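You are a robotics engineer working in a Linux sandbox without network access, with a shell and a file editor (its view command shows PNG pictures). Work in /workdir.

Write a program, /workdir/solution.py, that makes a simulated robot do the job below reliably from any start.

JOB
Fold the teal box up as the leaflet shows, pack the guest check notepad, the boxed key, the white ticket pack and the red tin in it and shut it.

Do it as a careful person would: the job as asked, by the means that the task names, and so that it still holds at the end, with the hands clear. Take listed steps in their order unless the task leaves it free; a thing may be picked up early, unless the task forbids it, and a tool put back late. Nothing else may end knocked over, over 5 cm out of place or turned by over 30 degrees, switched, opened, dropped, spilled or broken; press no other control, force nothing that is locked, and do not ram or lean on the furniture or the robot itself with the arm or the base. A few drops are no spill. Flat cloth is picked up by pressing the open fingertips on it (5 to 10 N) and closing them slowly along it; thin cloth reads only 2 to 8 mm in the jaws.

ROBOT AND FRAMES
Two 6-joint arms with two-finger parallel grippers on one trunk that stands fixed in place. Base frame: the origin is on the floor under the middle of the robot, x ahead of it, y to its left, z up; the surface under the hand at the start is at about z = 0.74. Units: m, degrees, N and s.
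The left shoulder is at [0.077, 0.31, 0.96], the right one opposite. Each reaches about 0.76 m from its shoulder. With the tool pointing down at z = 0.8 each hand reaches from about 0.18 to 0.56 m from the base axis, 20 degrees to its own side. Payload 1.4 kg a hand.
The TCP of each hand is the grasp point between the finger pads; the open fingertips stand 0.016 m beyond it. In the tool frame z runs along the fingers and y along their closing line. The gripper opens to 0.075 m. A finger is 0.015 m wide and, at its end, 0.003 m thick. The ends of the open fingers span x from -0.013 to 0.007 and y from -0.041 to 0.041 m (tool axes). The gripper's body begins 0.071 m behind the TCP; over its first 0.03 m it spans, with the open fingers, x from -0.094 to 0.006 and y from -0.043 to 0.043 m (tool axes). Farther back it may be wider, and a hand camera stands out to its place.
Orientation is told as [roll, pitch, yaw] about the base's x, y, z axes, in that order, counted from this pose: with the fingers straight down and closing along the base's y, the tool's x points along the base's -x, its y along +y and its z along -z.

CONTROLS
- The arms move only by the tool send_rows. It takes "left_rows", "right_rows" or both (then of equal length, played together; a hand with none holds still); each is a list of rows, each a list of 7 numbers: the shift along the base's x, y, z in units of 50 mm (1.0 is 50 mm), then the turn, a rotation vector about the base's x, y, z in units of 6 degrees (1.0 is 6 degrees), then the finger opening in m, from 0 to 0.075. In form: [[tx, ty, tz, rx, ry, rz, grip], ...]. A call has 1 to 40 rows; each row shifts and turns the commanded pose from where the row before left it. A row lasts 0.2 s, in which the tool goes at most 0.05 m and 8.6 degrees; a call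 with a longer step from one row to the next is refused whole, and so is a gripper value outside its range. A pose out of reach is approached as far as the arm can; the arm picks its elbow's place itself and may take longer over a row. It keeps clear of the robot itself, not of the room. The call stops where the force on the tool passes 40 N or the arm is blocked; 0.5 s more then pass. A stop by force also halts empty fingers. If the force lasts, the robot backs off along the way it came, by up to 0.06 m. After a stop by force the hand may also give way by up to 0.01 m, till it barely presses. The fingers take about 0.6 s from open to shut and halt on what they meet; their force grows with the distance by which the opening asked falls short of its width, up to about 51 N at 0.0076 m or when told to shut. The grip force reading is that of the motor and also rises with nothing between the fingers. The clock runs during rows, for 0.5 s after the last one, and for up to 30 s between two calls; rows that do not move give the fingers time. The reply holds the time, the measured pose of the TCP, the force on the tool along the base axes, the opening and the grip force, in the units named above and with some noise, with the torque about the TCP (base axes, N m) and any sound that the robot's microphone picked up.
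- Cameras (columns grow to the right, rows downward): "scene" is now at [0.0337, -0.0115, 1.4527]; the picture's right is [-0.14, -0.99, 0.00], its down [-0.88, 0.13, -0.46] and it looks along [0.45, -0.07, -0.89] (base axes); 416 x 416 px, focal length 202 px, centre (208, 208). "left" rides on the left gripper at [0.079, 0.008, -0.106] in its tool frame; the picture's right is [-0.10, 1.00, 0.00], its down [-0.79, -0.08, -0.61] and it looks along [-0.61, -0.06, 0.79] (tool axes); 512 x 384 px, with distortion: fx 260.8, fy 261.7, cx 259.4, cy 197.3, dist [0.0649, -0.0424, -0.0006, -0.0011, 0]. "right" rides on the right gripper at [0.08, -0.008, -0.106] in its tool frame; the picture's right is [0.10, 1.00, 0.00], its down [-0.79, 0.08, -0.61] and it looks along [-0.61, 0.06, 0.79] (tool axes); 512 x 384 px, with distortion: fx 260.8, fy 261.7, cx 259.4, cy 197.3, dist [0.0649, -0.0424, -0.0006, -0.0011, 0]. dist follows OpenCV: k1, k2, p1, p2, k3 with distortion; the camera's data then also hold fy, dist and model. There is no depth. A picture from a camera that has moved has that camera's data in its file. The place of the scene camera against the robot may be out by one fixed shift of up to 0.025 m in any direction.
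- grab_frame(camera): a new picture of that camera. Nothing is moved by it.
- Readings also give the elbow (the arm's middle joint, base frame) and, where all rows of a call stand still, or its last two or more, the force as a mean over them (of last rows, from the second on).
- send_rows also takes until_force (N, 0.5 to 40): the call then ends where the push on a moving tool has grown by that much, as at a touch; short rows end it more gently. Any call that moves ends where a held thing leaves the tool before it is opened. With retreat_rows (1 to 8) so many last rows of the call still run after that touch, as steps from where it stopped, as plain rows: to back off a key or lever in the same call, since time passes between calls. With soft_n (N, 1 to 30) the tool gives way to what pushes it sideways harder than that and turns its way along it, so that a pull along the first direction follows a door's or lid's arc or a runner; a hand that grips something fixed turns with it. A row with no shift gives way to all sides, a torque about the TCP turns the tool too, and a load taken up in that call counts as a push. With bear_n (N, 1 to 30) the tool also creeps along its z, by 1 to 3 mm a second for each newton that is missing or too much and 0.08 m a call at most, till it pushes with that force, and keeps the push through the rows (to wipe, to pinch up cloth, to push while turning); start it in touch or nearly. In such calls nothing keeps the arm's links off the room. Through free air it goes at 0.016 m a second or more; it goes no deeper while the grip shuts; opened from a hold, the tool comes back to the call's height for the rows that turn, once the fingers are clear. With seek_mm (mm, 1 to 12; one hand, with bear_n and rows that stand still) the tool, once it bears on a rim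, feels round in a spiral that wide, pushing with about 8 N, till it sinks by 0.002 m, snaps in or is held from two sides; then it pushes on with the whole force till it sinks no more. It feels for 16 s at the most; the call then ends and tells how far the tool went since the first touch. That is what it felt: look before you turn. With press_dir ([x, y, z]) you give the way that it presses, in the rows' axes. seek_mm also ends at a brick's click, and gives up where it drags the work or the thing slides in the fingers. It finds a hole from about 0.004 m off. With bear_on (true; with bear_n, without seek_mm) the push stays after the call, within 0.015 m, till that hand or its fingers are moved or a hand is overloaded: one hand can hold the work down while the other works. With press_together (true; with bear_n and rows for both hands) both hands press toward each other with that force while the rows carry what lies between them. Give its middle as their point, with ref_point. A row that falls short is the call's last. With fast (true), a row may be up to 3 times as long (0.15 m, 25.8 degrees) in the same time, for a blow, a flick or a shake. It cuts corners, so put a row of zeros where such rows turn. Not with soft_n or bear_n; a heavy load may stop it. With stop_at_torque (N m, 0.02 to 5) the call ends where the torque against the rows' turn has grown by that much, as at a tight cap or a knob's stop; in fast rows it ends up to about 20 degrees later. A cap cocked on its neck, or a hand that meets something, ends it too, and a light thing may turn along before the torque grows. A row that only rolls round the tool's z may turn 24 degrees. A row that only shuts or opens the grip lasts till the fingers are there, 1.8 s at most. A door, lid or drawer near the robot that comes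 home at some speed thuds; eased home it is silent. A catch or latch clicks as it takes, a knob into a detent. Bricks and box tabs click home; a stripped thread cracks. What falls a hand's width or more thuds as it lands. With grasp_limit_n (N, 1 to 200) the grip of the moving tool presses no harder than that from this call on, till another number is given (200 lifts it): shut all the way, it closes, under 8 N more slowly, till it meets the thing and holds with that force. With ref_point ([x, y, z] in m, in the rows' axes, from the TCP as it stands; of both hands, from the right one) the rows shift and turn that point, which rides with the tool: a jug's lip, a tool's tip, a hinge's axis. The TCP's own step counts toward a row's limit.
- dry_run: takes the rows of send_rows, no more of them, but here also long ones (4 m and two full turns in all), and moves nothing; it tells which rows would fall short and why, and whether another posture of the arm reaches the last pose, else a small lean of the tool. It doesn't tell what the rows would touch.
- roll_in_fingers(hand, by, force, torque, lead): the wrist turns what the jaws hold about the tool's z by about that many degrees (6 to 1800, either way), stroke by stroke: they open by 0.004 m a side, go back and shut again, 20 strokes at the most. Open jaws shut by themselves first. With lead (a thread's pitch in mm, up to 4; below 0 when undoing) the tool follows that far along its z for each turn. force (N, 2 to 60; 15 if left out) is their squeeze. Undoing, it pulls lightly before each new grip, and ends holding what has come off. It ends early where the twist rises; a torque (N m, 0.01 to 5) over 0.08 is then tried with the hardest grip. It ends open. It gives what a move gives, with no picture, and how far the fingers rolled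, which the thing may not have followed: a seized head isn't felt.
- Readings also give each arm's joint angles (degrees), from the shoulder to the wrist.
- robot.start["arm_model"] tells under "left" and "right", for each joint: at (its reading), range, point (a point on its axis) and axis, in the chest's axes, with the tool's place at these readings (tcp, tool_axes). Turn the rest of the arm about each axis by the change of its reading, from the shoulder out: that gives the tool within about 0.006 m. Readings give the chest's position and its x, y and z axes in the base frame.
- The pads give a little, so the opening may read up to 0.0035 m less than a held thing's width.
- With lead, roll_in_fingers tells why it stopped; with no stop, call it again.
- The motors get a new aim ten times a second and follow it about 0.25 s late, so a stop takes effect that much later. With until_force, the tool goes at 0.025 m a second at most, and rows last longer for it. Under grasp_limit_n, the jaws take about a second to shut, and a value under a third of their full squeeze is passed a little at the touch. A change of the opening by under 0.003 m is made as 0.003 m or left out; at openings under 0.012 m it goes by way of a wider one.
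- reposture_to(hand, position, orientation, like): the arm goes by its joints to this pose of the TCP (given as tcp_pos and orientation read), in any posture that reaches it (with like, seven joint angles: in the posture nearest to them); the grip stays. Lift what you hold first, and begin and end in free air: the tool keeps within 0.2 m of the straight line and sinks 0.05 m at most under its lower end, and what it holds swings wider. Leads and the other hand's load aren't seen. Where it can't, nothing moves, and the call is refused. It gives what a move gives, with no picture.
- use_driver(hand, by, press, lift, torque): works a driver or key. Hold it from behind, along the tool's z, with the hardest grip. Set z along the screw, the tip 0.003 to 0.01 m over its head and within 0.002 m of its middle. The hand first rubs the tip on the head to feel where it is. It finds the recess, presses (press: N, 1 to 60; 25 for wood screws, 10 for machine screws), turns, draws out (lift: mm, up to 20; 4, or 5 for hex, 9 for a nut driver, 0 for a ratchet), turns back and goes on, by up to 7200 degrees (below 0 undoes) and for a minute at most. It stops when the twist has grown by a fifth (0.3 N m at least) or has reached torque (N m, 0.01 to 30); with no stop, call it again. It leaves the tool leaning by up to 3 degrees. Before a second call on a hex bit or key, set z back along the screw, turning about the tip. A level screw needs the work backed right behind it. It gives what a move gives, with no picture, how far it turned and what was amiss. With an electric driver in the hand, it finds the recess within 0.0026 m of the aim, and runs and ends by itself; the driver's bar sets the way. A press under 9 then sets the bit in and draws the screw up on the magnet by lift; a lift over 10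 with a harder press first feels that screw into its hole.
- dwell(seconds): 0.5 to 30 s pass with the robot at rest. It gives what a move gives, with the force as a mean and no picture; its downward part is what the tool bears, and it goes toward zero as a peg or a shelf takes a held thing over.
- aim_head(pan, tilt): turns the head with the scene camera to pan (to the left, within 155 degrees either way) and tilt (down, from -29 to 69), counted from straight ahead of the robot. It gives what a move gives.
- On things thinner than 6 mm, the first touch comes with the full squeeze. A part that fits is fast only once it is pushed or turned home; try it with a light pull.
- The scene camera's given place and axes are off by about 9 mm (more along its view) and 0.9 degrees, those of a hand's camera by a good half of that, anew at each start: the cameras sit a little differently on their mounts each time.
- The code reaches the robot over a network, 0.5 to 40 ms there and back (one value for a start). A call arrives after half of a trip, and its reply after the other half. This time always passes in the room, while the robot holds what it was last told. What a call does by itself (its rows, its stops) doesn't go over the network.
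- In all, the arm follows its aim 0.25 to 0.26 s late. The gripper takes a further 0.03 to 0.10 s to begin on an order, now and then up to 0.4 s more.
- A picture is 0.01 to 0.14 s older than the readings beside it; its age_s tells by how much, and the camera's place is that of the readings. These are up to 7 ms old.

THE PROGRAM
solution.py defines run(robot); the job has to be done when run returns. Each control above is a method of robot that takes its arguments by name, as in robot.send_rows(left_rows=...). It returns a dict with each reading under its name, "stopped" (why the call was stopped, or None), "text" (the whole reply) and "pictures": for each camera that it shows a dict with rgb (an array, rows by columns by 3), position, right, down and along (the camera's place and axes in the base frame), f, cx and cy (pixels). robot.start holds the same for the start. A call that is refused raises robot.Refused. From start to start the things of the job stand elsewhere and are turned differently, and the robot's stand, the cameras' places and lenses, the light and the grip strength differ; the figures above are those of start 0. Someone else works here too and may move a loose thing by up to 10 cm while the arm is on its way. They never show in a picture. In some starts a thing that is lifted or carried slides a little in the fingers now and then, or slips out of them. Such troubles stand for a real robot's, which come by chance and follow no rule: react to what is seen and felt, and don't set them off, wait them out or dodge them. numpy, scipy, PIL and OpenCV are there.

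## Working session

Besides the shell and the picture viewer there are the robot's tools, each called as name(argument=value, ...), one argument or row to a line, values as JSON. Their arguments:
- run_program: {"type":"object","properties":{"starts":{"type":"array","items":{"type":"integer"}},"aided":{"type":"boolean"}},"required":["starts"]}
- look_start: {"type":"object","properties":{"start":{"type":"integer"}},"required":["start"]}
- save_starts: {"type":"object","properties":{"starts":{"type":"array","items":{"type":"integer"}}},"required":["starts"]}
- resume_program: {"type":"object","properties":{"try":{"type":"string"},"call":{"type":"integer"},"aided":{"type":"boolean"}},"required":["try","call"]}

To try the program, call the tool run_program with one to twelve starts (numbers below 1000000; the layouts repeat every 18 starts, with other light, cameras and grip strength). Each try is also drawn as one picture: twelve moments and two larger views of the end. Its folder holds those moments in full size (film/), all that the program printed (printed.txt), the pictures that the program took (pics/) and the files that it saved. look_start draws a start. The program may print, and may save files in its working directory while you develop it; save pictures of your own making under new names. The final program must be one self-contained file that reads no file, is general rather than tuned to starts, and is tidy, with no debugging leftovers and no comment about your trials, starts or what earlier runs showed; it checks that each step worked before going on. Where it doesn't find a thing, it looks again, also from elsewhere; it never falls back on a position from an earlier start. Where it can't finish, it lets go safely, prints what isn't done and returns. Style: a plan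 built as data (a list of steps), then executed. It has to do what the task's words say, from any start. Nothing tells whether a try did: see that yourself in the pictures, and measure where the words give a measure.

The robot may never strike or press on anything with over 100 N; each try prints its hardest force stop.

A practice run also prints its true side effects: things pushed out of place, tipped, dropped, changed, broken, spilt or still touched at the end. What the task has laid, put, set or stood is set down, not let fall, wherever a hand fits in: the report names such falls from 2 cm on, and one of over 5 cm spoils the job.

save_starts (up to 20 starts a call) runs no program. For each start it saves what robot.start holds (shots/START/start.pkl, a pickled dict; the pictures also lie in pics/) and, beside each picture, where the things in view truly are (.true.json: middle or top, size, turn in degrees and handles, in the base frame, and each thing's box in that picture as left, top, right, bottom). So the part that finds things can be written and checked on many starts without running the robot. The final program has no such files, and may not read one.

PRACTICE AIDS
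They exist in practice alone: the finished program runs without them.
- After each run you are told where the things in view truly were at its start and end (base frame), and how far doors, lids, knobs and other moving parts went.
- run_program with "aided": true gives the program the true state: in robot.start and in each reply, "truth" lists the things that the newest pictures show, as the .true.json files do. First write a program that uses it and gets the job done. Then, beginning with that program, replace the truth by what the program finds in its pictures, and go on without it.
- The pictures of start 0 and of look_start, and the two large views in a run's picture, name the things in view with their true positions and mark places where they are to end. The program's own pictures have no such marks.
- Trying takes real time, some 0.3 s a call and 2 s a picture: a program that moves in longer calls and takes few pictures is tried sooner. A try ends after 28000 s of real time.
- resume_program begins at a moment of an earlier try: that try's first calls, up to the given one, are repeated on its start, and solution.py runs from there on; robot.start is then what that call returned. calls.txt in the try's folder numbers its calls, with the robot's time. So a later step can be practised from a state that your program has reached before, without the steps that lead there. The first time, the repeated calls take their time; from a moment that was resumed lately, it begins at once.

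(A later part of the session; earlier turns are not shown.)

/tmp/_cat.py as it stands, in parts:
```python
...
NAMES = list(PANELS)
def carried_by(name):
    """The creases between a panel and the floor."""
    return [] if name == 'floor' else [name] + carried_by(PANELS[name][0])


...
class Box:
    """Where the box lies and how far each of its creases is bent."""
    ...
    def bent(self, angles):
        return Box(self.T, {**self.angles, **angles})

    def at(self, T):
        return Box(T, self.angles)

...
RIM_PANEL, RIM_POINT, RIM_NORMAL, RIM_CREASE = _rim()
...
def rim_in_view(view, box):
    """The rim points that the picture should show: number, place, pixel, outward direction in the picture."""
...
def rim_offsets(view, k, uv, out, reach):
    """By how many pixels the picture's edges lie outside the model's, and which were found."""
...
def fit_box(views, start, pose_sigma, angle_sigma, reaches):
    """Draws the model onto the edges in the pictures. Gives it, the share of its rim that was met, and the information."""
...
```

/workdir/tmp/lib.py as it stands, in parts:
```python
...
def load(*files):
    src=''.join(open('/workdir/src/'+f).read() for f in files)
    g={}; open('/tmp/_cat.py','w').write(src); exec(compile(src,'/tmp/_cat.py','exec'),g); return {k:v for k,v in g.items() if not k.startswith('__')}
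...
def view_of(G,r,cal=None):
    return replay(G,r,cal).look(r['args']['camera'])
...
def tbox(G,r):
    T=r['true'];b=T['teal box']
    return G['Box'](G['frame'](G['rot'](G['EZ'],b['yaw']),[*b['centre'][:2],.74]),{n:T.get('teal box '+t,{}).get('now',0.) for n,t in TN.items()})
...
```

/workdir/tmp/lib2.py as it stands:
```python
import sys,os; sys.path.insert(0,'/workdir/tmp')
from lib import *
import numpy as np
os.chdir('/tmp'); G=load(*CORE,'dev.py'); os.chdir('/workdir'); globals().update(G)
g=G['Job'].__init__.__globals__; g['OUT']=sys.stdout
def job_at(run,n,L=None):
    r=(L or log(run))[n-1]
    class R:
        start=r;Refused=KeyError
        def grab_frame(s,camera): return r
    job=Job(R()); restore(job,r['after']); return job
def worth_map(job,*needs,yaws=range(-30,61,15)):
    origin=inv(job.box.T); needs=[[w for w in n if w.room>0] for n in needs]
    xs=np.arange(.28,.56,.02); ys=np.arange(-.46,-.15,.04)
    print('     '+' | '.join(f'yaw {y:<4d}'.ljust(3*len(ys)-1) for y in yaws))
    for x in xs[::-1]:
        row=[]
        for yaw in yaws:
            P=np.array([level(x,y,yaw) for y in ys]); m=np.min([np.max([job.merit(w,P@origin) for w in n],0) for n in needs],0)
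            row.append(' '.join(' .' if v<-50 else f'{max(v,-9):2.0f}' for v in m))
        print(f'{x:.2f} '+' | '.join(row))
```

```bash
cd /workdir; cat src/body.py src/table.py; sed -n 95,133p src/kin.py
```

```text
OPEN, TIP = 0.075, 0.016
FINGER_PARTS = 8
STIFFNESS = np.array([80, 80, 80, 10, 10, 10.0])


def tip_pose(R, point, y=0.0):
    """The tool pose that has the end of the fingers, y off their middle, at a point."""
    return frame(R, np.asarray(point) - R @ np.array([0, y, TIP]))


def block(xs, ys, zs):
    return np.array([[x, y, z] for x in xs for y in ys for z in zs])


def loaded(hand, T, force, spot=(0, 0, TIP)):
    """The pose to ask for so that the soft arm, standing at T, presses there with a spot of its hand."""
    q = inverse(hand, T)
    nudged = apply_all(forward(hand, q + np.vstack([np.zeros(6), .01 * np.eye(6)])), np.array([spot]))[:, 0]
    give = np.degrees((nudged[1:] - nudged[0]) @ force / np.radians(.01) / STIFFNESS)
    depth = np.linalg.norm((nudged[1:] - nudged[0]).T @ give / .01)
    return forward(hand, q + give / max(1, abs(give).max() / 11, depth / .08)) @ inv(forward(hand, q)) @ T


HAND_EXTREMES = np.vstack([[.084, 0, -.122], block((-.005,), (-.043, .043), (-.016,)),
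                           block((-.086, 0), (-.055, .055), (-.06,)), block((-.041,), (-.018, .018), (-.171,))])


def off_trunk(hand, T):
    """By how many millimetres the hand keeps off the beam that carries the arms, and off its own shoulder."""
    x, y, z = np.moveaxis(apply_all(T, HAND_EXTREMES), -1, 0)
    return 1000 * np.minimum(np.maximum(x - .182, z - .887), np.maximum(np.hypot(x - .06, y - .3 * SIDE[hand]) - .088, z - 1.03)).min(-1)


def joint_room(hand, T, offsets=0.0, spare=0.0):
    """By how many degrees poses keep within the arm's limits, or by how many millimetres beyond a spare off the robot itself."""
    q = inverse(hand, T) - offsets
    limits = np.minimum(q - Q_RANGE[:, 0], Q_RANGE[:, 1] - q).min(-1)
    return np.min([limits, 77 - q[..., 0], 197 - q[..., 2] - abs(q[..., 3]), off_trunk(hand, forward(hand, q)) - spare], 0)


def hand_parts(gap):
    """Corners of the convex parts of a hand, in its tool frame."""
    slices = [(.016, -.005, .003), (0, -.016, .0045), (-.025, -.041, .012), (-.05, -.062, .026), (-.069, -.062, .026)]
    fingers = [np.vstack([block((x, .007), (s * gap / 2, s * (gap / 2 + thick)), (z,)) for z, x, thick in pair])
               for s in (-1, 1) for pair in zip(slices, slices[1:])]
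    return fingers + [block((-.094, .007), (-.045, .045), (-.069, -.10)), block((-.08, -.008), (-.036, .036), (-.10, -.2)),
                      block((-.01, .075), (-.012, .012), (-.11, -.135)), block((.062, .102), (-.03, .03), (-.095, -.135))]


def arm_parts(hand, q, gap):
    """Corners of the convex parts of a whole arm, in the base frame."""
    links, (points, _) = link_frames(hand, q), joint_lines(hand)
    shoulder, elbow, wrist, _, hub = (apply(links[j], points[j]) for j in (1, 2, 3, 4, 5))
    motor = apply(links[3], points[4] + [.07, 0, 0])
    ball = np.vstack([np.eye(3), -np.eye(3), block((-.6, .6), (-.6, .6), (-.6, .6))])
    rods = [np.vstack([a + ball * r, b + ball * r])
            for a, b, r in ((shoulder, elbow, .055), (elbow, wrist, .06), (wrist, hub, .05), (hub, motor, .045))]
    return [apply(forward(hand, q), part) for part in hand_parts(gap)] + rods


HAND_OUTLINE = np.vstack([block((0,), (-.04, .04), (TIP,)), block((-.094, .007), (-.045, .045), (-.069,)),
                          block((.102,), (-.03, .03), (-.095, -.135)), block((-.08,), (-.036, .036), (-.2,))])


@functools.lru_cache(None)
def hand_faces(gap):
    return [ConvexHull(part).equations for part in hand_parts(gap)]


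def hand_clearance(T, gap, points):
    """About how far the hand keeps from a cloud of points."""
    P = apply(inv(T), points)
    P = P[np.linalg.norm(P - [0, 0, -.09], axis=1) < .17]
    return min((P @ E[:, :3].T + E[:, 3]).max(1).min() for E in hand_faces(round(gap, 3))) if len(P) else .03


def clear_of(points, poses, gap):
    """By how many millimetres the hand keeps off the points, and its body off the table, in all these poses."""
    return 1000 * min(min(hand_clearance(T, gap, points), apply(T, HAND_OUTLINE[2:])[:, 2].min() - TABLE - .012) for T in poses)


THICK = .016
NOTEPAD, KEY, TICKETS, TIN = 'guest check notepad', 'boxed key', 'white ticket pack', 'red tin'
SIZES = {NOTEPAD: (.108, .054), KEY: (.146, .038), TICKETS: (.064, .032), TIN: (.04, .04)}

# Colours as (brightness, red, blue) against the table's mat, on a log scale: the least and the most of each.
TONE_STEP = (.15, .035, .04)
LOOKS = {NOTEPAD: [((-.5, -.24, .16), (.7, -.07, .32)), ((.3, -.2, .1), (.7, -.03, .3))],
         KEY: [((-1.2, .08, -.12), (-.25, .2, .05)), ((-1.0, .1, -.4), (-.1, .22, -.1))],
         TICKETS: [((.05, .05, .01), (.7, .17, .11)), ((-.2, .12, .01), (.4, .28, .1))],
         TIN: [((-.9, .33, -.7), (.1, .95, .02))],
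         'mat': [((-1.1, -.03, -.03), (.08, .025, .03))],
         'card': [((-1.5, -1.3, -.1), (.5, -.35, .2))],
         'wood': [((0, .14, -.4), (.6, .26, -.1))],
         'grey': [((-.3, -.03, .09), (.5, .04, .16)), ((-2.5, -.05, -.05), (-1.2, .05, .15))]}

# Colours that a thing takes on in a glare, though they are not its alone.
GLARES = {NOTEPAD: [((0, -.12, .04), (.7, .08, .2))], TICKETS: [((.12, -.02, 0), (.7, .1, .16))],
          KEY: [((-1.3, .03, -.5), (0, .32, .06))], TIN: [((-.4, .17, -.7), (.5, .4, -.14))]}


def tones(rgb, mat):
    c = np.log((rgb + 8) / (mat + 8))
    return np.stack([c.mean(-1), c[..., 0] - c[..., 1], c[..., 2] - c[..., 1]], -1)


def unlike(tone, looks):
    """How far colours lie outside those of a kind of thing."""
    return np.min([np.linalg.norm((tone - np.clip(tone, *ends)) / TONE_STEP, axis=-1) for ends in looks], 0)


def sheen(brightness, cell):
    """How much brighter than the mat the surroundings of each cell are."""
    every = int(.012 / cell)
    return cv2.resize(np.maximum(ndimage.median_filter(brightness[::every, ::every], 13), 0), brightness.shape[::-1])


def mat_colour(views, box):
    """The commonest colour round the far part of the flat box."""
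    P = grid(box.T, np.arange(-.22, .22, .008), np.arange(-.25, .38, .008)).reshape(-1, 3)
    depth = np.max([depth_inside(PANELS[n][3], apply(inv(box.T), P)[:, :2]) for n in NAMES], 0)
    P = P[None, (depth < -.015) & (depth > -.06) & (P[:, 0] > box.T[0, 3] - .04)]
    colours = np.vstack([sample(v.smooth, uv)[(sample(v.free, uv) > 0) & (sample(v.teal, uv) < .15)] for v in views for uv in [v.project(P)]])
    tone = tones(colours, 0) / (.3, .04, .04)
    alike = np.linalg.norm(tone[::10, None] - tone, axis=2) < 1
    return np.median(colours[alike[alike.sum(1).argmax()]], 0)


def footprint(name, T, margin=0.0):
    length, width = np.array(SIZES[name]) / 2 + margin
    return apply(T, [(-length, -width, 0), (length, -width, 0), (length, width, 0), (-length, width, 0)])


def match_thing(view, mat, box, name, middle, span, cell, yaws, doubt):
    """The places, at the height of the middle and within a span of it, that look most like a thing, and how much so.
    The thing's top has to show its colours, and the table or the card has to show round its outline."""
    length, width = SIZES[name]
    sight = view.T[:3, 3] - middle
    foot = sight * (1, 1, 0) * THICK / sight[2]
    reach = int((np.hypot(length, width) / 2 + np.linalg.norm(foot) + .016) / cell)
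    steps = np.arange(-int(span / cell) - reach, int(span / cell) + reach + 1) * cell
    P = grid(frame(None, middle + THICK * EZ), steps, steps)
    uv = view.project(P)
    blur = .002 / cell * (view.camera in HANDS)
    tone, free = tones(ndimage.gaussian_filter(sample(view.smooth, uv), (blur, blur, 0)), mat), sample(view.free, uv)
    tone[..., 0] -= sheen(tone[..., 0] * free, cell)
    far = {kind: unlike(tone, looks) for kind, looks in LOOKS.items()}
    on_box = sample(view.covered([box.corners(n) for n in NAMES], 8), uv)
    ground = np.clip(2 - np.minimum(far['mat'], far['card'] + 2 * (on_box == 0)), 0, 1)
    votes = np.min([far[kind] for kind in LOOKS if kind != name], 0) - 1.5 * far[name]
    votes = np.clip(np.maximum(votes, .8 * np.minimum(far['mat'], 1) - unlike(tone, GLARES[name])), -1, 1) * free
    ground = ground * free - 2 * np.maximum(votes, 0)
    P = P[reach:-reach, reach:-reach] - THICK * EZ
    near = np.arange(-reach, reach + 1) * cell

    def match(yaw):
        x, y, _ = np.moveaxis([abs(grid(inv(frame(rot(EZ, yaw), share * foot)), near, near)) for share in (0, .5, 1)], -1, 0)
        outside = np.hypot(x, y) - width / 2 if name == TIN else np.maximum(x - length / 2, y - width / 2)
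        face, ring = np.clip(.5 - outside[0] / cell, 0, 1), np.clip(.5 + (.006 - abs(outside.min(0) - .008)) / cell, 0, 1)
        return sum(cv2.matchTemplate(image.astype(np.float32), (mask / mask.sum()).astype(np.float32), cv2.TM_CCORR)
                   for image, mask in ((votes, face), (ground * .7, ring)))

    scores = np.array([match(yaw) for yaw in yaws[:1 if name == TIN else None]]) - doubt(P)
    best = scores.max(0)
    tops = np.argwhere(best == ndimage.maximum_filter(best, int(.05 / cell)))
    return [(frame(rot(EZ, yaws[scores[:, i, j].argmax()]), P[i, j]), best[i, j]) for i, j in tops[np.argsort(-best[tuple(tops.T)])[:4]]]


def stands_out(view, mat, name, T):
    """How clearly a thing is set off from what lies round it, on the side where it is least so: from 0 to 1."""
    size, contrasts = np.array([*SIZES[name], 0]) / 2, [1]
    for out in (EX, EY, -EX, -EY):
        edge = size * (out + np.outer(np.linspace(-.5, .5, 9), np.cross(EZ, out)) * (.5 if name == TIN else 1))
        facing = np.dot(apply(inv(T), view.T[:3, 3]) - size * out, out) > 0
        uv = view.project(apply(T, [edge - .007 * out + THICK * EZ, edge + .008 * out + THICK * EZ * (not facing)]))
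        free = sample(view.free, uv).all(0)
        if free.sum() > 3:
            inner, outer = np.median(tones(sample(view.smooth, uv), mat)[:, free], 1)
            contrasts.append(np.linalg.norm((inner - outer) / TONE_STEP))
    return min(contrasts)


def find_thing(view, mat, box, name, middle, span, doubt):
    rough = match_thing(view, mat, box, name, middle, span, .003, range(0, 180, 6), doubt)
    fine = [match_thing(view, mat, box, name, T[:3, 3], .018, .0015, yaw_of(T) + np.arange(-8, 9, 2), doubt)[0]
            for T, score in rough if score > rough[0][1] - .7]
    return max(((T, score - .7 * (1 - stands_out(view, mat, name, T))) for T, score in fine), key=lambda find: find[1])


class Table:
    """The table top as one picture from above shows it: its edges, and what stands on it and has to be kept clear of.
    That is all that is neither mat nor part of the job: low at the front of the table, tall at its back."""
    CELL, CORNER, SHAPE = .005, np.array([0, -.95, TABLE]), (200, 310)

    def __init__(self, view, mat, box, things):
        self.cells = grid(frame(None, self.CORNER), *(np.arange(n) * self.CELL for n in self.SHAPE))
        uv = view.project(self.cells)
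        colours = sample(view.smooth, uv)
        tone = tones(colours, mat)
        even = np.linalg.norm([ndimage.gaussian_gradient_magnitude(tone[..., k], .7) / most for k, most in enumerate((.05, .025, .025))], axis=0) < 1
        plain, shiny = (ndimage.binary_opening(even & mask & (sample(view.free, uv) > 0), np.ones((3, 3))) for mask in
                        (unlike(tone, LOOKS['mat']) < 1, (unlike(tone * (0, 1, 1), LOOKS['mat']) < 1) | (colours.max(-1) > 245)))
        blank = self.distance([box.corners(n) for n in NAMES])
        ours = (blank < .015) | (self.distance([footprint(name, T) for name, T in things.items()]) < .025)
        reached = ndimage.binary_propagation(plain & (blank < .03), mask=plain | (ours & (blank > .015)))
        self.bare = ndimage.binary_propagation(plain & reached, mask=shiny)
        self.front = np.percentile(self.cells[self.bare, 0], .3) - .015
        self.left = np.percentile(self.cells[self.bare, 1], 99.7) + .015
        taken = ndimage.binary_opening(~ndimage.binary_dilation(self.bare) & ~ours & (self.inset(self.cells) > .025), np.ones((5, 5)))
        tall = taken & (self.cells[..., 0] > self.front + .33)
        self.clutter = ndimage.binary_opening(taken, np.ones((18, 18)))
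        self.low, self.tall = ((ndimage.distance_transform_edt(~mask) - 1) * self.CELL for mask in (taken, tall))

    def distance(self, outlines):
        mask = np.ones(self.SHAPE, np.uint8)
        for outline in outlines:
            cv2.fillConvexPoly(mask, np.round((outline - self.CORNER)[:, 1::-1] / self.CELL).astype(np.int32), 0)
        return ndimage.distance_transform_edt(mask) * self.CELL + mask.all()

    def read(self, field, points):
        i, j = np.moveaxis(np.clip((points - self.CORNER)[..., :2] / self.CELL + .5, 0, np.subtract(self.SHAPE, 1)).astype(int), -1, 0)
        return field[i, j]

    def inset(self, points):
        """How far points lie inside the near and the left edge."""
        return np.minimum(points[..., 0] - self.front, self.left - points[..., 1])

    def clearance(self, points):
        """How far points keep from the obstacles. The tall ones lean back a little."""
        height = points[..., 2] - TABLE
        return np.minimum(np.maximum(self.read(self.low, points), height - .05),
                          np.maximum(self.read(self.tall, points - .15 * height[..., None] * EX), height - .28))

def forward(hand, q):
    """Tool poses for joint angles."""
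    s = SIDE[hand]
    pan, upper, bend, wrist, roll, spin = np.moveaxis(np.radians(q - Q_ZERO), -1, 0)
    pan, fore, pitch = -s * pan, upper + bend, upper + bend + wrist
    r = .02 + UPPER * np.sin(upper) + FORE[0] * np.cos(fore) + FORE[1] * np.sin(fore) - WRIST * np.sin(pitch)
    z = .96 + UPPER * np.cos(upper) - FORE[0] * np.sin(fore) + FORE[1] * np.cos(fore) - WRIST * np.cos(pitch)
    T = np.zeros((*np.shape(r), 4, 4)) + frame(DOWN)
    for (i, j), angle in (((0, 1), s * spin), ((1, 2), s * roll), ((2, 0), pitch), ((0, 1), pan)):
        cos, sin = np.cos(angle)[..., None], np.sin(angle)[..., None]
        T[..., i, :], T[..., j, :] = cos * T[..., i, :] - sin * T[..., j, :], sin * T[..., i, :] + cos * T[..., j, :]
    T[..., :3, 3] = np.stack([.06 + r * np.cos(pan), .3 * s + r * np.sin(pan), z], -1) + T[..., :3, :3] @ TCP_FROM_WRIST
    return T


def inverse(hand, T):
    """Joint angles for tool poses, in degrees. Beyond its reach the elbow is given as more than straight."""
    s = SIDE[hand]
    x, y, z = np.moveaxis(T[..., :3, 3] - T[..., :3, :3] @ TCP_FROM_WRIST - [.06, .3 * s, .96], -1, 0)
    pan = np.arctan2(y, x)
    M = np.moveaxis(T[..., :3, :3] @ DOWN, (-2, -1), (0, 1))
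    ahead, across = np.cos(pan) * M[0] + np.sin(pan) * M[1], np.cos(pan) * M[1] - np.sin(pan) * M[0]
    pitch, roll, spin = np.arctan2(ahead[2], M[2, 2]), -np.arcsin(np.clip(across[2], -1, 1)), np.arctan2(across[0], across[1])
    r, z = np.hypot(x, y) - 0.02 + WRIST * np.sin(pitch), z + WRIST * np.cos(pitch)
    d, fore = np.hypot(r, z), np.hypot(*FORE)
    upper = np.arctan2(r, z) - np.arccos(np.clip((UPPER ** 2 + d * d - fore ** 2) / (2 * UPPER * d), -1, 1))
    bend = np.arccos(np.clip((d * d - UPPER ** 2 - fore ** 2) / (2 * UPPER * fore), -1, 1)) - np.arctan2(*FORE)
    bend = bend - 10 * np.maximum(d - UPPER - fore, 0)
    return np.degrees(np.stack([-s * pan, upper, bend, pitch - upper - bend, s * roll, s * spin], -1)) + Q_ZERO


def level(x, y, yaw):
    """A frame that lies on the table."""
    return frame(rot(EZ, yaw), [x, y, TABLE])


def yaw_of(T):
    return np.degrees(np.arctan2(T[1, 0], T[0, 0]))
```

```bash
cd /workdir/tmp; cat > g3.py <<'E'
from lib2 import *
import pickle, multiprocessing as mp
O=pickle.load(open('/workdir/tmp/obs.pkl','rb'))
def evidence(views,box,names,reach=2.5):
    tot=0
    for v in views:
        k,P,uv,out=rim_in_view(v,box)
        m=np.isin(RIM_PANEL[k],names)&~RIM_CREASE[k]
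        if m.sum()>0:
            o,f=rim_offsets(v,k[m],uv[m],out[m],reach)
            tot+=np.sum(f*np.exp(-(o/reach)**2)-.3)
    return tot
S=[dict(front=90,top=88,inner=92),dict(front=50,top=2,inner=46),dict(front=51,top=22,inner=68),dict(front=53,top=46,inner=64),dict(front=0,top=0,inner=46)]
def one(o):
    t=tbox(G,o['recs'][-1])
    if t.angles['front']<20: return
    views=[view_of(G,r) for r in o['recs']]; box=Box(*o['after']['box'])
    box=t.at(o['after']['shift']@t.T) if o['n']>650 and '25' in o['run'] else box
    names=[i for i,n in enumerate(NAMES) if 'front' in carried_by(n)]
    sig={n:3 if abs(a)>3 else .5 for n,a in box.angles.items()}
    fits=[fit_box(views,box.bent(s),(.015,.015,.0015,.4,.4,5),{**sig,**dict.fromkeys(s,4)},(14,10,7,5,4,3,3)) for s in S]
    return o['run'][-2:],o['n'],len(views),[round(t.angles[n]) for n in S[0]],'ev',[round(evidence(views,box.bent(s),names)) for s in S],'fit ev',[round(evidence(views,f[0],names)) for f in fits],'all',[round(evidence(views,f[0],range(20))) for f in fits],[round(float(f[1]),2) for f in fits]
with mp.Pool(2) as p:
    for r in p.map(one,O):
        if r: print(*r)
E
time python3 g3.py
```

```text
20 341 2 [51, 1, 43] ev [-12, 13, 4, -7, -24] fit ev [-12, 38, 4, -6, -22] all [117, 165, 122, 109, 104] [0.56, 0.61, 0.58, 0.56, 0.55]
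20 361 1 [51, 21, 68] ev [6, -9, 19, 4, -20] fit ev [16, 31, 24, 5, -21] all [146, 157, 149, 128, 105] [0.74, 0.72, 0.71, 0.7, 0.61]
20 362 1 [51, 21, 68] ev [3, -10, 13, 8, -20] fit ev [12, 31, 20, 10, -21] all [145, 164, 153, 142, 112] [0.75, 0.74, 0.72, 0.73, 0.63]
20 363 1 [51, 21, 68] ev [4, -9, 17, 6, -19] fit ev [12, 32, 25, 8, -19] all [140, 161, 154, 130, 111] [0.74, 0.75, 0.74, 0.72, 0.63]
23 401 2 [50, 1, 44] ev [-3, 9, -12, -13, -25] fit ev [-4, 35, -12, -4, -27] all [77, 126, 81, 84, 66] [0.51, 0.52, 0.54, 0.54, 0.48]
23 421 1 [51, 23, 67] ev [17, -12, -6, 7, -21] fit ev [23, 28, -6, 25, -21] all [152, 163, 128, 156, 113] [0.72, 0.73, 0.66, 0.74, 0.61]
23 444 1 [40, 23, 67] ev [12, -15, -10, 5, -20] fit ev [1, -16, -11, 25, -20] all [137, 125, 130, 163, 121] [0.75, 0.63, 0.66, 0.74, 0.58]
23 445 1 [40, 23, 67] ev [12, -15, -10, 5, -20] fit ev [0, -16, -11, 24, -20] all [135, 127, 131, 160, 123] [0.75, 0.63, 0.67, 0.75, 0.59]
25 421 2 [50, 1, 46] ev [-2, 25, -7, -8, -27] fit ev [-3, 48, -5, -3, -26] all [143, 196, 122, 126, 112] [0.65, 0.66, 0.6, 0.61, 0.56]
25 458 2 [90, 88, 91] ev [10, -21, -14, -15, -18] fit ev [12, -20, -10, -15, -18] all [138, 116, 118, 106, 118] [0.72, 0.63, 0.66, 0.64, 0.63]
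25 462 2 [90, 88, 91] ev [18, -18, -22, -17, -18] fit ev [19, -19, -22, -13, -19] all [146, 107, 103, 99, 106] [0.64, 0.57, 0.55, 0.57, 0.55]
25 471 2 [90, 88, 91] ev [37, -26, -27, -25, -22] fit ev [48, -26, -27, -20, -23] all [213, 137, 136, 137, 141] [0.67, 0.58, 0.58, 0.62, 0.6]
25 474 2 [90, 88, 91] ev [23, -8, -8, -6, -6] fit ev [20, -8, -8, -6, -6] all [198, 170, 170, 165, 172] [0.88, 0.83, 0.83, 0.83, 0.8]
25 488 2 [90, 88, 91] ev [20, -7, -7, -6, -5] fit ev [16, -7, -7, -6, -5] all [189, 164, 164, 159, 166] [0.85, 0.81, 0.81, 0.81, 0.78]
25 502 2 [90, 88, 91] ev [22, -8, -8, -6, -6] fit ev [23, -8, -8, -6, -6] all [204, 172, 172, 168, 175] [0.88, 0.83, 0.83, 0.83, 0.8]
25 520 2 [90, 88, 91] ev [19, -8, -8, -6, -6] fit ev [20, -8, -8, -6, -7] all [157, 129, 129, 125, 131] [0.8, 0.75, 0.75, 0.74, 0.75]
25 532 2 [90, 88, 91] ev [17, -7, -7, -5, -5] fit ev [18, -7, -7, -5, -5] all [187, 162, 162, 158, 165] [0.86, 0.82, 0.82, 0.82, 0.81]
25 535 2 [90, 88, 91] ev [0, 0, -4, -4, 0] fit ev [0, 0, -4, 0, 0] all [123, 123, 119, 123, 123] [0.78, 0.79, 0.77, 0.78, 0.8]
25 549 2 [90, 88, 91] ev [0, 0, -3, -4, 0] fit ev [0, 0, -4, 0, 0] all [95, 96, 93, 97, 96] [0.73, 0.75, 0.73, 0.74, 0.75]
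25 563 2 [90, 88, 91] ev [1, 0, -2, -2, 0] fit ev [2, 0, -2, -3, 0] all [115, 113, 111, 110, 113] [0.77, 0.78, 0.76, 0.75, 0.78]
25 580 2 [90, 88, 91] ev [-1, 0, -4, -4, 0] fit ev [-1, 0, -4, -5, 0] all [88, 89, 85, 85, 89] [0.66, 0.67, 0.65, 0.64, 0.68]
25 592 2 [90, 88, 91] ev [1, 0, -2, -3, 0] fit ev [1, 0, -2, 1, 0] all [85, 84, 82, 86, 84] [0.71, 0.71, 0.69, 0.69, 0.71]
25 595 2 [90, 88, 91] ev [0, 0, 0, 0, 0] fit ev [0, 0, 0, 0, 0] all [65, 65, 65, 65, 65] [0.81, 0.81, 0.81, 0.81, 0.81]
25 609 2 [90, 88, 91] ev [0, 0, 0, 0, 0] fit ev [0, 0, 0, 0, 0] all [62, 62, 62, 62, 62] [0.93, 0.93, 0.93, 0.93, 0.93]
25 626 2 [90, 88, 91] ev [0, 0, 0, 0, 0] fit ev [0, 0, 0, 0, 0] all [60, 60, 60, 60, 60] [0.86, 0.86, 0.86, 0.86, 0.86]
25 629 2 [90, 88, 91] ev [39, -25, -27, -26, -20] fit ev [50, -26, -28, -23, -21] all [189, 112, 110, 108, 117] [0.58, 0.47, 0.47, 0.47, 0.49]
25 636 2 [90, 88, 91] ev [43, -26, -28, -25, -20] fit ev [49, -24, -27, -21, -21] all [245, 168, 166, 163, 168] [0.71, 0.61, 0.6, 0.6, 0.61]
25 639 2 [90, 88, 91] ev [37, -10, -17, -18, -15] fit ev [37, -10, -17, -16, -15] all [230, 185, 178, 167, 180] [0.72, 0.65, 0.66, 0.64, 0.64]
25 657 1 [53, 47, 63] ev [-4, 27, 5, 7, 15] fit ev [39, 28, 17, 5, 17] all [105, 84, 84, 57, 81] [0.51, 0.44, 0.44, 0.39, 0.51]
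25 660 2 [53, 47, 63] ev [-31, 5, -6, -15, -2] fit ev [12, 12, 23, -11, 5] all [66, 27, 39, 0, 39] [0.38, 0.29, 0.29, 0.24, 0.36]
25 664 1 [53, 47, 63] ev [-4, 27, 6, 9, 15] fit ev [39, 28, 15, 5, 21] all [107, 86, 69, 55, 86] [0.52, 0.45, 0.41, 0.4, 0.52]
25 667 2 [53, 47, 63] ev [-34, 7, -15, -15, -4] fit ev [14, 17, 21, -5, 7] all [71, 31, 41, -24, 15] [0.41, 0.33, 0.31, 0.24, 0.38]
25 671 1 [53, 47, 63] ev [-4, 27, 4, 5, 15] fit ev [38, 30, 14, 3, 18] all [104, 88, 66, 55, 83] [0.52, 0.45, 0.39, 0.39, 0.51]
25 674 2 [53, 47, 63] ev [-34, 4, -13, -11, -1] fit ev [-17, 13, 23, -6, 3] all [10, 24, 37, 7, 17] [0.24, 0.28, 0.29, 0.27, 0.39]
25 678 1 [53, 47, 63] ev [-4, 28, 6, 6, 15] fit ev [37, 29, 16, 4, 22] all [102, 87, 67, 52, 82] [0.53, 0.45, 0.4, 0.37, 0.51]
25 681 2 [53, 47, 63] ev [-34, 6, -8, -12, -1] fit ev [11, 16, 25, 22, 6] all [54, 28, 40, 29, 36] [0.36, 0.31, 0.32, 0.28, 0.37]
30 350 2 [50, 1, 45] ev [2, 35, -12, -20, -31] fit ev [0, 56, -12, -2, -21] all [101, 157, 85, 80, 78] [0.57, 0.65, 0.56, 0.56, 0.6]
30 370 1 [54, 2, 47] ev [23, 11, -1, 4, -21] fit ev [36, 33, -1, 23, -21] all [173, 174, 141, 153, 122] [0.8, 0.78, 0.7, 0.75, 0.69]
30 393 1 [54, 2, 47] ev [21, 9, -4, 2, -21] fit ev [35, 33, -3, 23, -21] all [168, 169, 135, 151, 119] [0.79, 0.78, 0.7, 0.75, 0.69]
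30 416 1 [54, 2, 47] ev [24, 10, -2, 4, -20] fit ev [38, 34, -1, 25, -21] all [173, 175, 141, 155, 121] [0.79, 0.78, 0.7, 0.76, 0.69]
33 317 2 [51, 0, 41] ev [-6, 18, -6, -2, -27] fit ev [-6, 21, -6, 4, -25] all [130, 161, 128, 136, 110] [0.58, 0.62, 0.61, 0.61, 0.55]
33 337 1 [51, 22, 69] ev [7, -15, 21, 8, -22] fit ev [8, 29, 27, 16, -22] all [118, 152, 149, 131, 99] [0.66, 0.71, 0.71, 0.7, 0.61]
33 360 1 [51, 22, 69] ev [6, -14, 22, 15, -22] fit ev [15, 30, 28, 26, -22] all [126, 152, 151, 137, 100] [0.65, 0.71, 0.7, 0.7, 0.58]
33 383 1 [51, 22, 69] ev [6, -14, 21, 10, -22] fit ev [5, 29, 25, 20, -22] all [115, 153, 149, 132, 102] [0.69, 0.71, 0.7, 0.7, 0.59]
t0 344 2 [90, 88, 91] ev [0, 0, 0, 0, -1] fit ev [0, 0, 0, 0, -1] all [84, 84, 84, 84, 83] [0.86, 0.86, 0.86, 0.86, 0.85]
t0 355 2 [90, 88, 91] ev [0, -1, 0, 0, -2] fit ev [0, -1, 0, 0, -2] all [76, 75, 76, 76, 74] [0.79, 0.78, 0.79, 0.79, 0.77]
t0 371 2 [90, 88, 91] ev [0, 0, 0, 0, -1] fit ev [0, -1, 0, 0, -1] all [57, 56, 57, 57, 56] [0.73, 0.73, 0.73, 0.73, 0.72]
t0 381 2 [90, 88, 91] ev [0, 0, 0, 0, 0] fit ev [0, 0, 0, 0, 0] all [79, 79, 79, 79, 79] [0.76, 0.76, 0.76, 0.76, 0.76]
t0 384 2 [90, 88, 91] ev [0, 0, 0, 0, 0] fit ev [0, 0, 0, 0, 0] all [68, 68, 68, 68, 68] [0.87, 0.87, 0.87, 0.87, 0.87]
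t0 394 2 [90, 88, 91] ev [0, 0, 0, 0, 0] fit ev [0, 0, 0, 0, 0] all [63, 63, 63, 63, 63] [0.8, 0.8, 0.8, 0.8, 0.8]
t0 410 2 [90, 88, 91] ev [0, 0, 0, 0, 0] fit ev [0, 0, 0, 0, 0] all [61, 61, 61, 61, 61] [0.78, 0.78, 0.78, 0.78, 0.78]
t0 413 2 [90, 88, 91] ev [47, -26, -29, -23, -20] fit ev [53, -23, -25, -16, -18] all [190, 124, 122, 108, 128] [0.65, 0.49, 0.48, 0.55, 0.56]
t0 420 2 [90, 88, 91] ev [48, -26, -26, -21, -20] fit ev [56, -23, -24, -17, -21] all [189, 115, 114, 102, 111] [0.65, 0.5, 0.5, 0.49, 0.56]
t0 423 2 [90, 88, 91] ev [39, -19, -26, -20, -25] fit ev [43, -18, -23, -17, -25] all [188, 128, 109, 107, 121] [0.67, 0.55, 0.53, 0.52, 0.57]
t0 441 1 [90, 82, 98] ev [31, -21, -21, -14, -20] fit ev [36, -22, -21, -11, -21] all [159, 101, 102, 99, 110] [0.69, 0.53, 0.53, 0.54, 0.51]
t0 444 2 [90, 82, 98] ev [46, -25, -26, -22, -19] fit ev [55, -23, -24, -15, -17] all [189, 110, 108, 115, 115] [0.62, 0.47, 0.46, 0.48, 0.53]
t0 451 2 [90, 82, 98] ev [66, -29, -30, -28, -25] fit ev [67, -24, -27, -21, -22] all [218, 125, 123, 118, 129] [0.7, 0.51, 0.5, 0.51, 0.56]
t0 454 2 [90, 82, 98] ev [24, -9, -12, -14, -14] fit ev [41, -9, -8, -14, -14] all [227, 172, 168, 154, 169] [0.74, 0.67, 0.7, 0.67, 0.66]
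t0 469 1 [90, 86, 93] ev [46, -20, -20, -13, -18] fit ev [43, -19, -19, -12, -17] all [194, 136, 137, 128, 140] [0.84, 0.64, 0.64, 0.64, 0.63]
t0 472 2 [90, 86, 93] ev [60, -28, -30, -26, -24] fit ev [62, -25, -28, -24, -22] all [224, 133, 130, 117, 135] [0.72, 0.53, 0.52, 0.51, 0.55]
t0 479 2 [90, 86, 93] ev [47, -25, -27, -21, -22] fit ev [50, -24, -26, -19, -19] all [176, 106, 105, 98, 112] [0.64, 0.5, 0.49, 0.5, 0.54]
t0 482 1 [90, 86, 93] ev [36, -21, -20, -13, -21] fit ev [37, -22, -21, -11, -21] all [148, 92, 91, 87, 94] [0.66, 0.5, 0.51, 0.51, 0.55]
t0 510 1 [90, 86, 93] ev [36, -21, -20, -14, -21] fit ev [39, -21, -21, -13, -21] all [142, 84, 84, 79, 86] [0.65, 0.49, 0.5, 0.49, 0.46]
t0 525 1 [90, 86, 93] ev [34, -20, -20, -9, -21] fit ev [37, -21, -21, -7, -20] all [142, 86, 87, 88, 90] [0.62, 0.48, 0.49, 0.5, 0.45]
t0 561 1 [90, 86, 93] ev [33, -20, -20, -7, -21] fit ev [36, -21, -21, 1, -21] all [142, 89, 89, 102, 90] [0.62, 0.48, 0.48, 0.54, 0.45]
t0 618 2 [90, 86, 93] ev [7, -23, -27, -21, -22] fit ev [8, -22, -20, -19, -22] all [97, 55, 64, 65, 61] [0.58, 0.39, 0.43, 0.44, 0.44]
real	0m22.538s
user	0m31.962s
sys	0m0.830s
```

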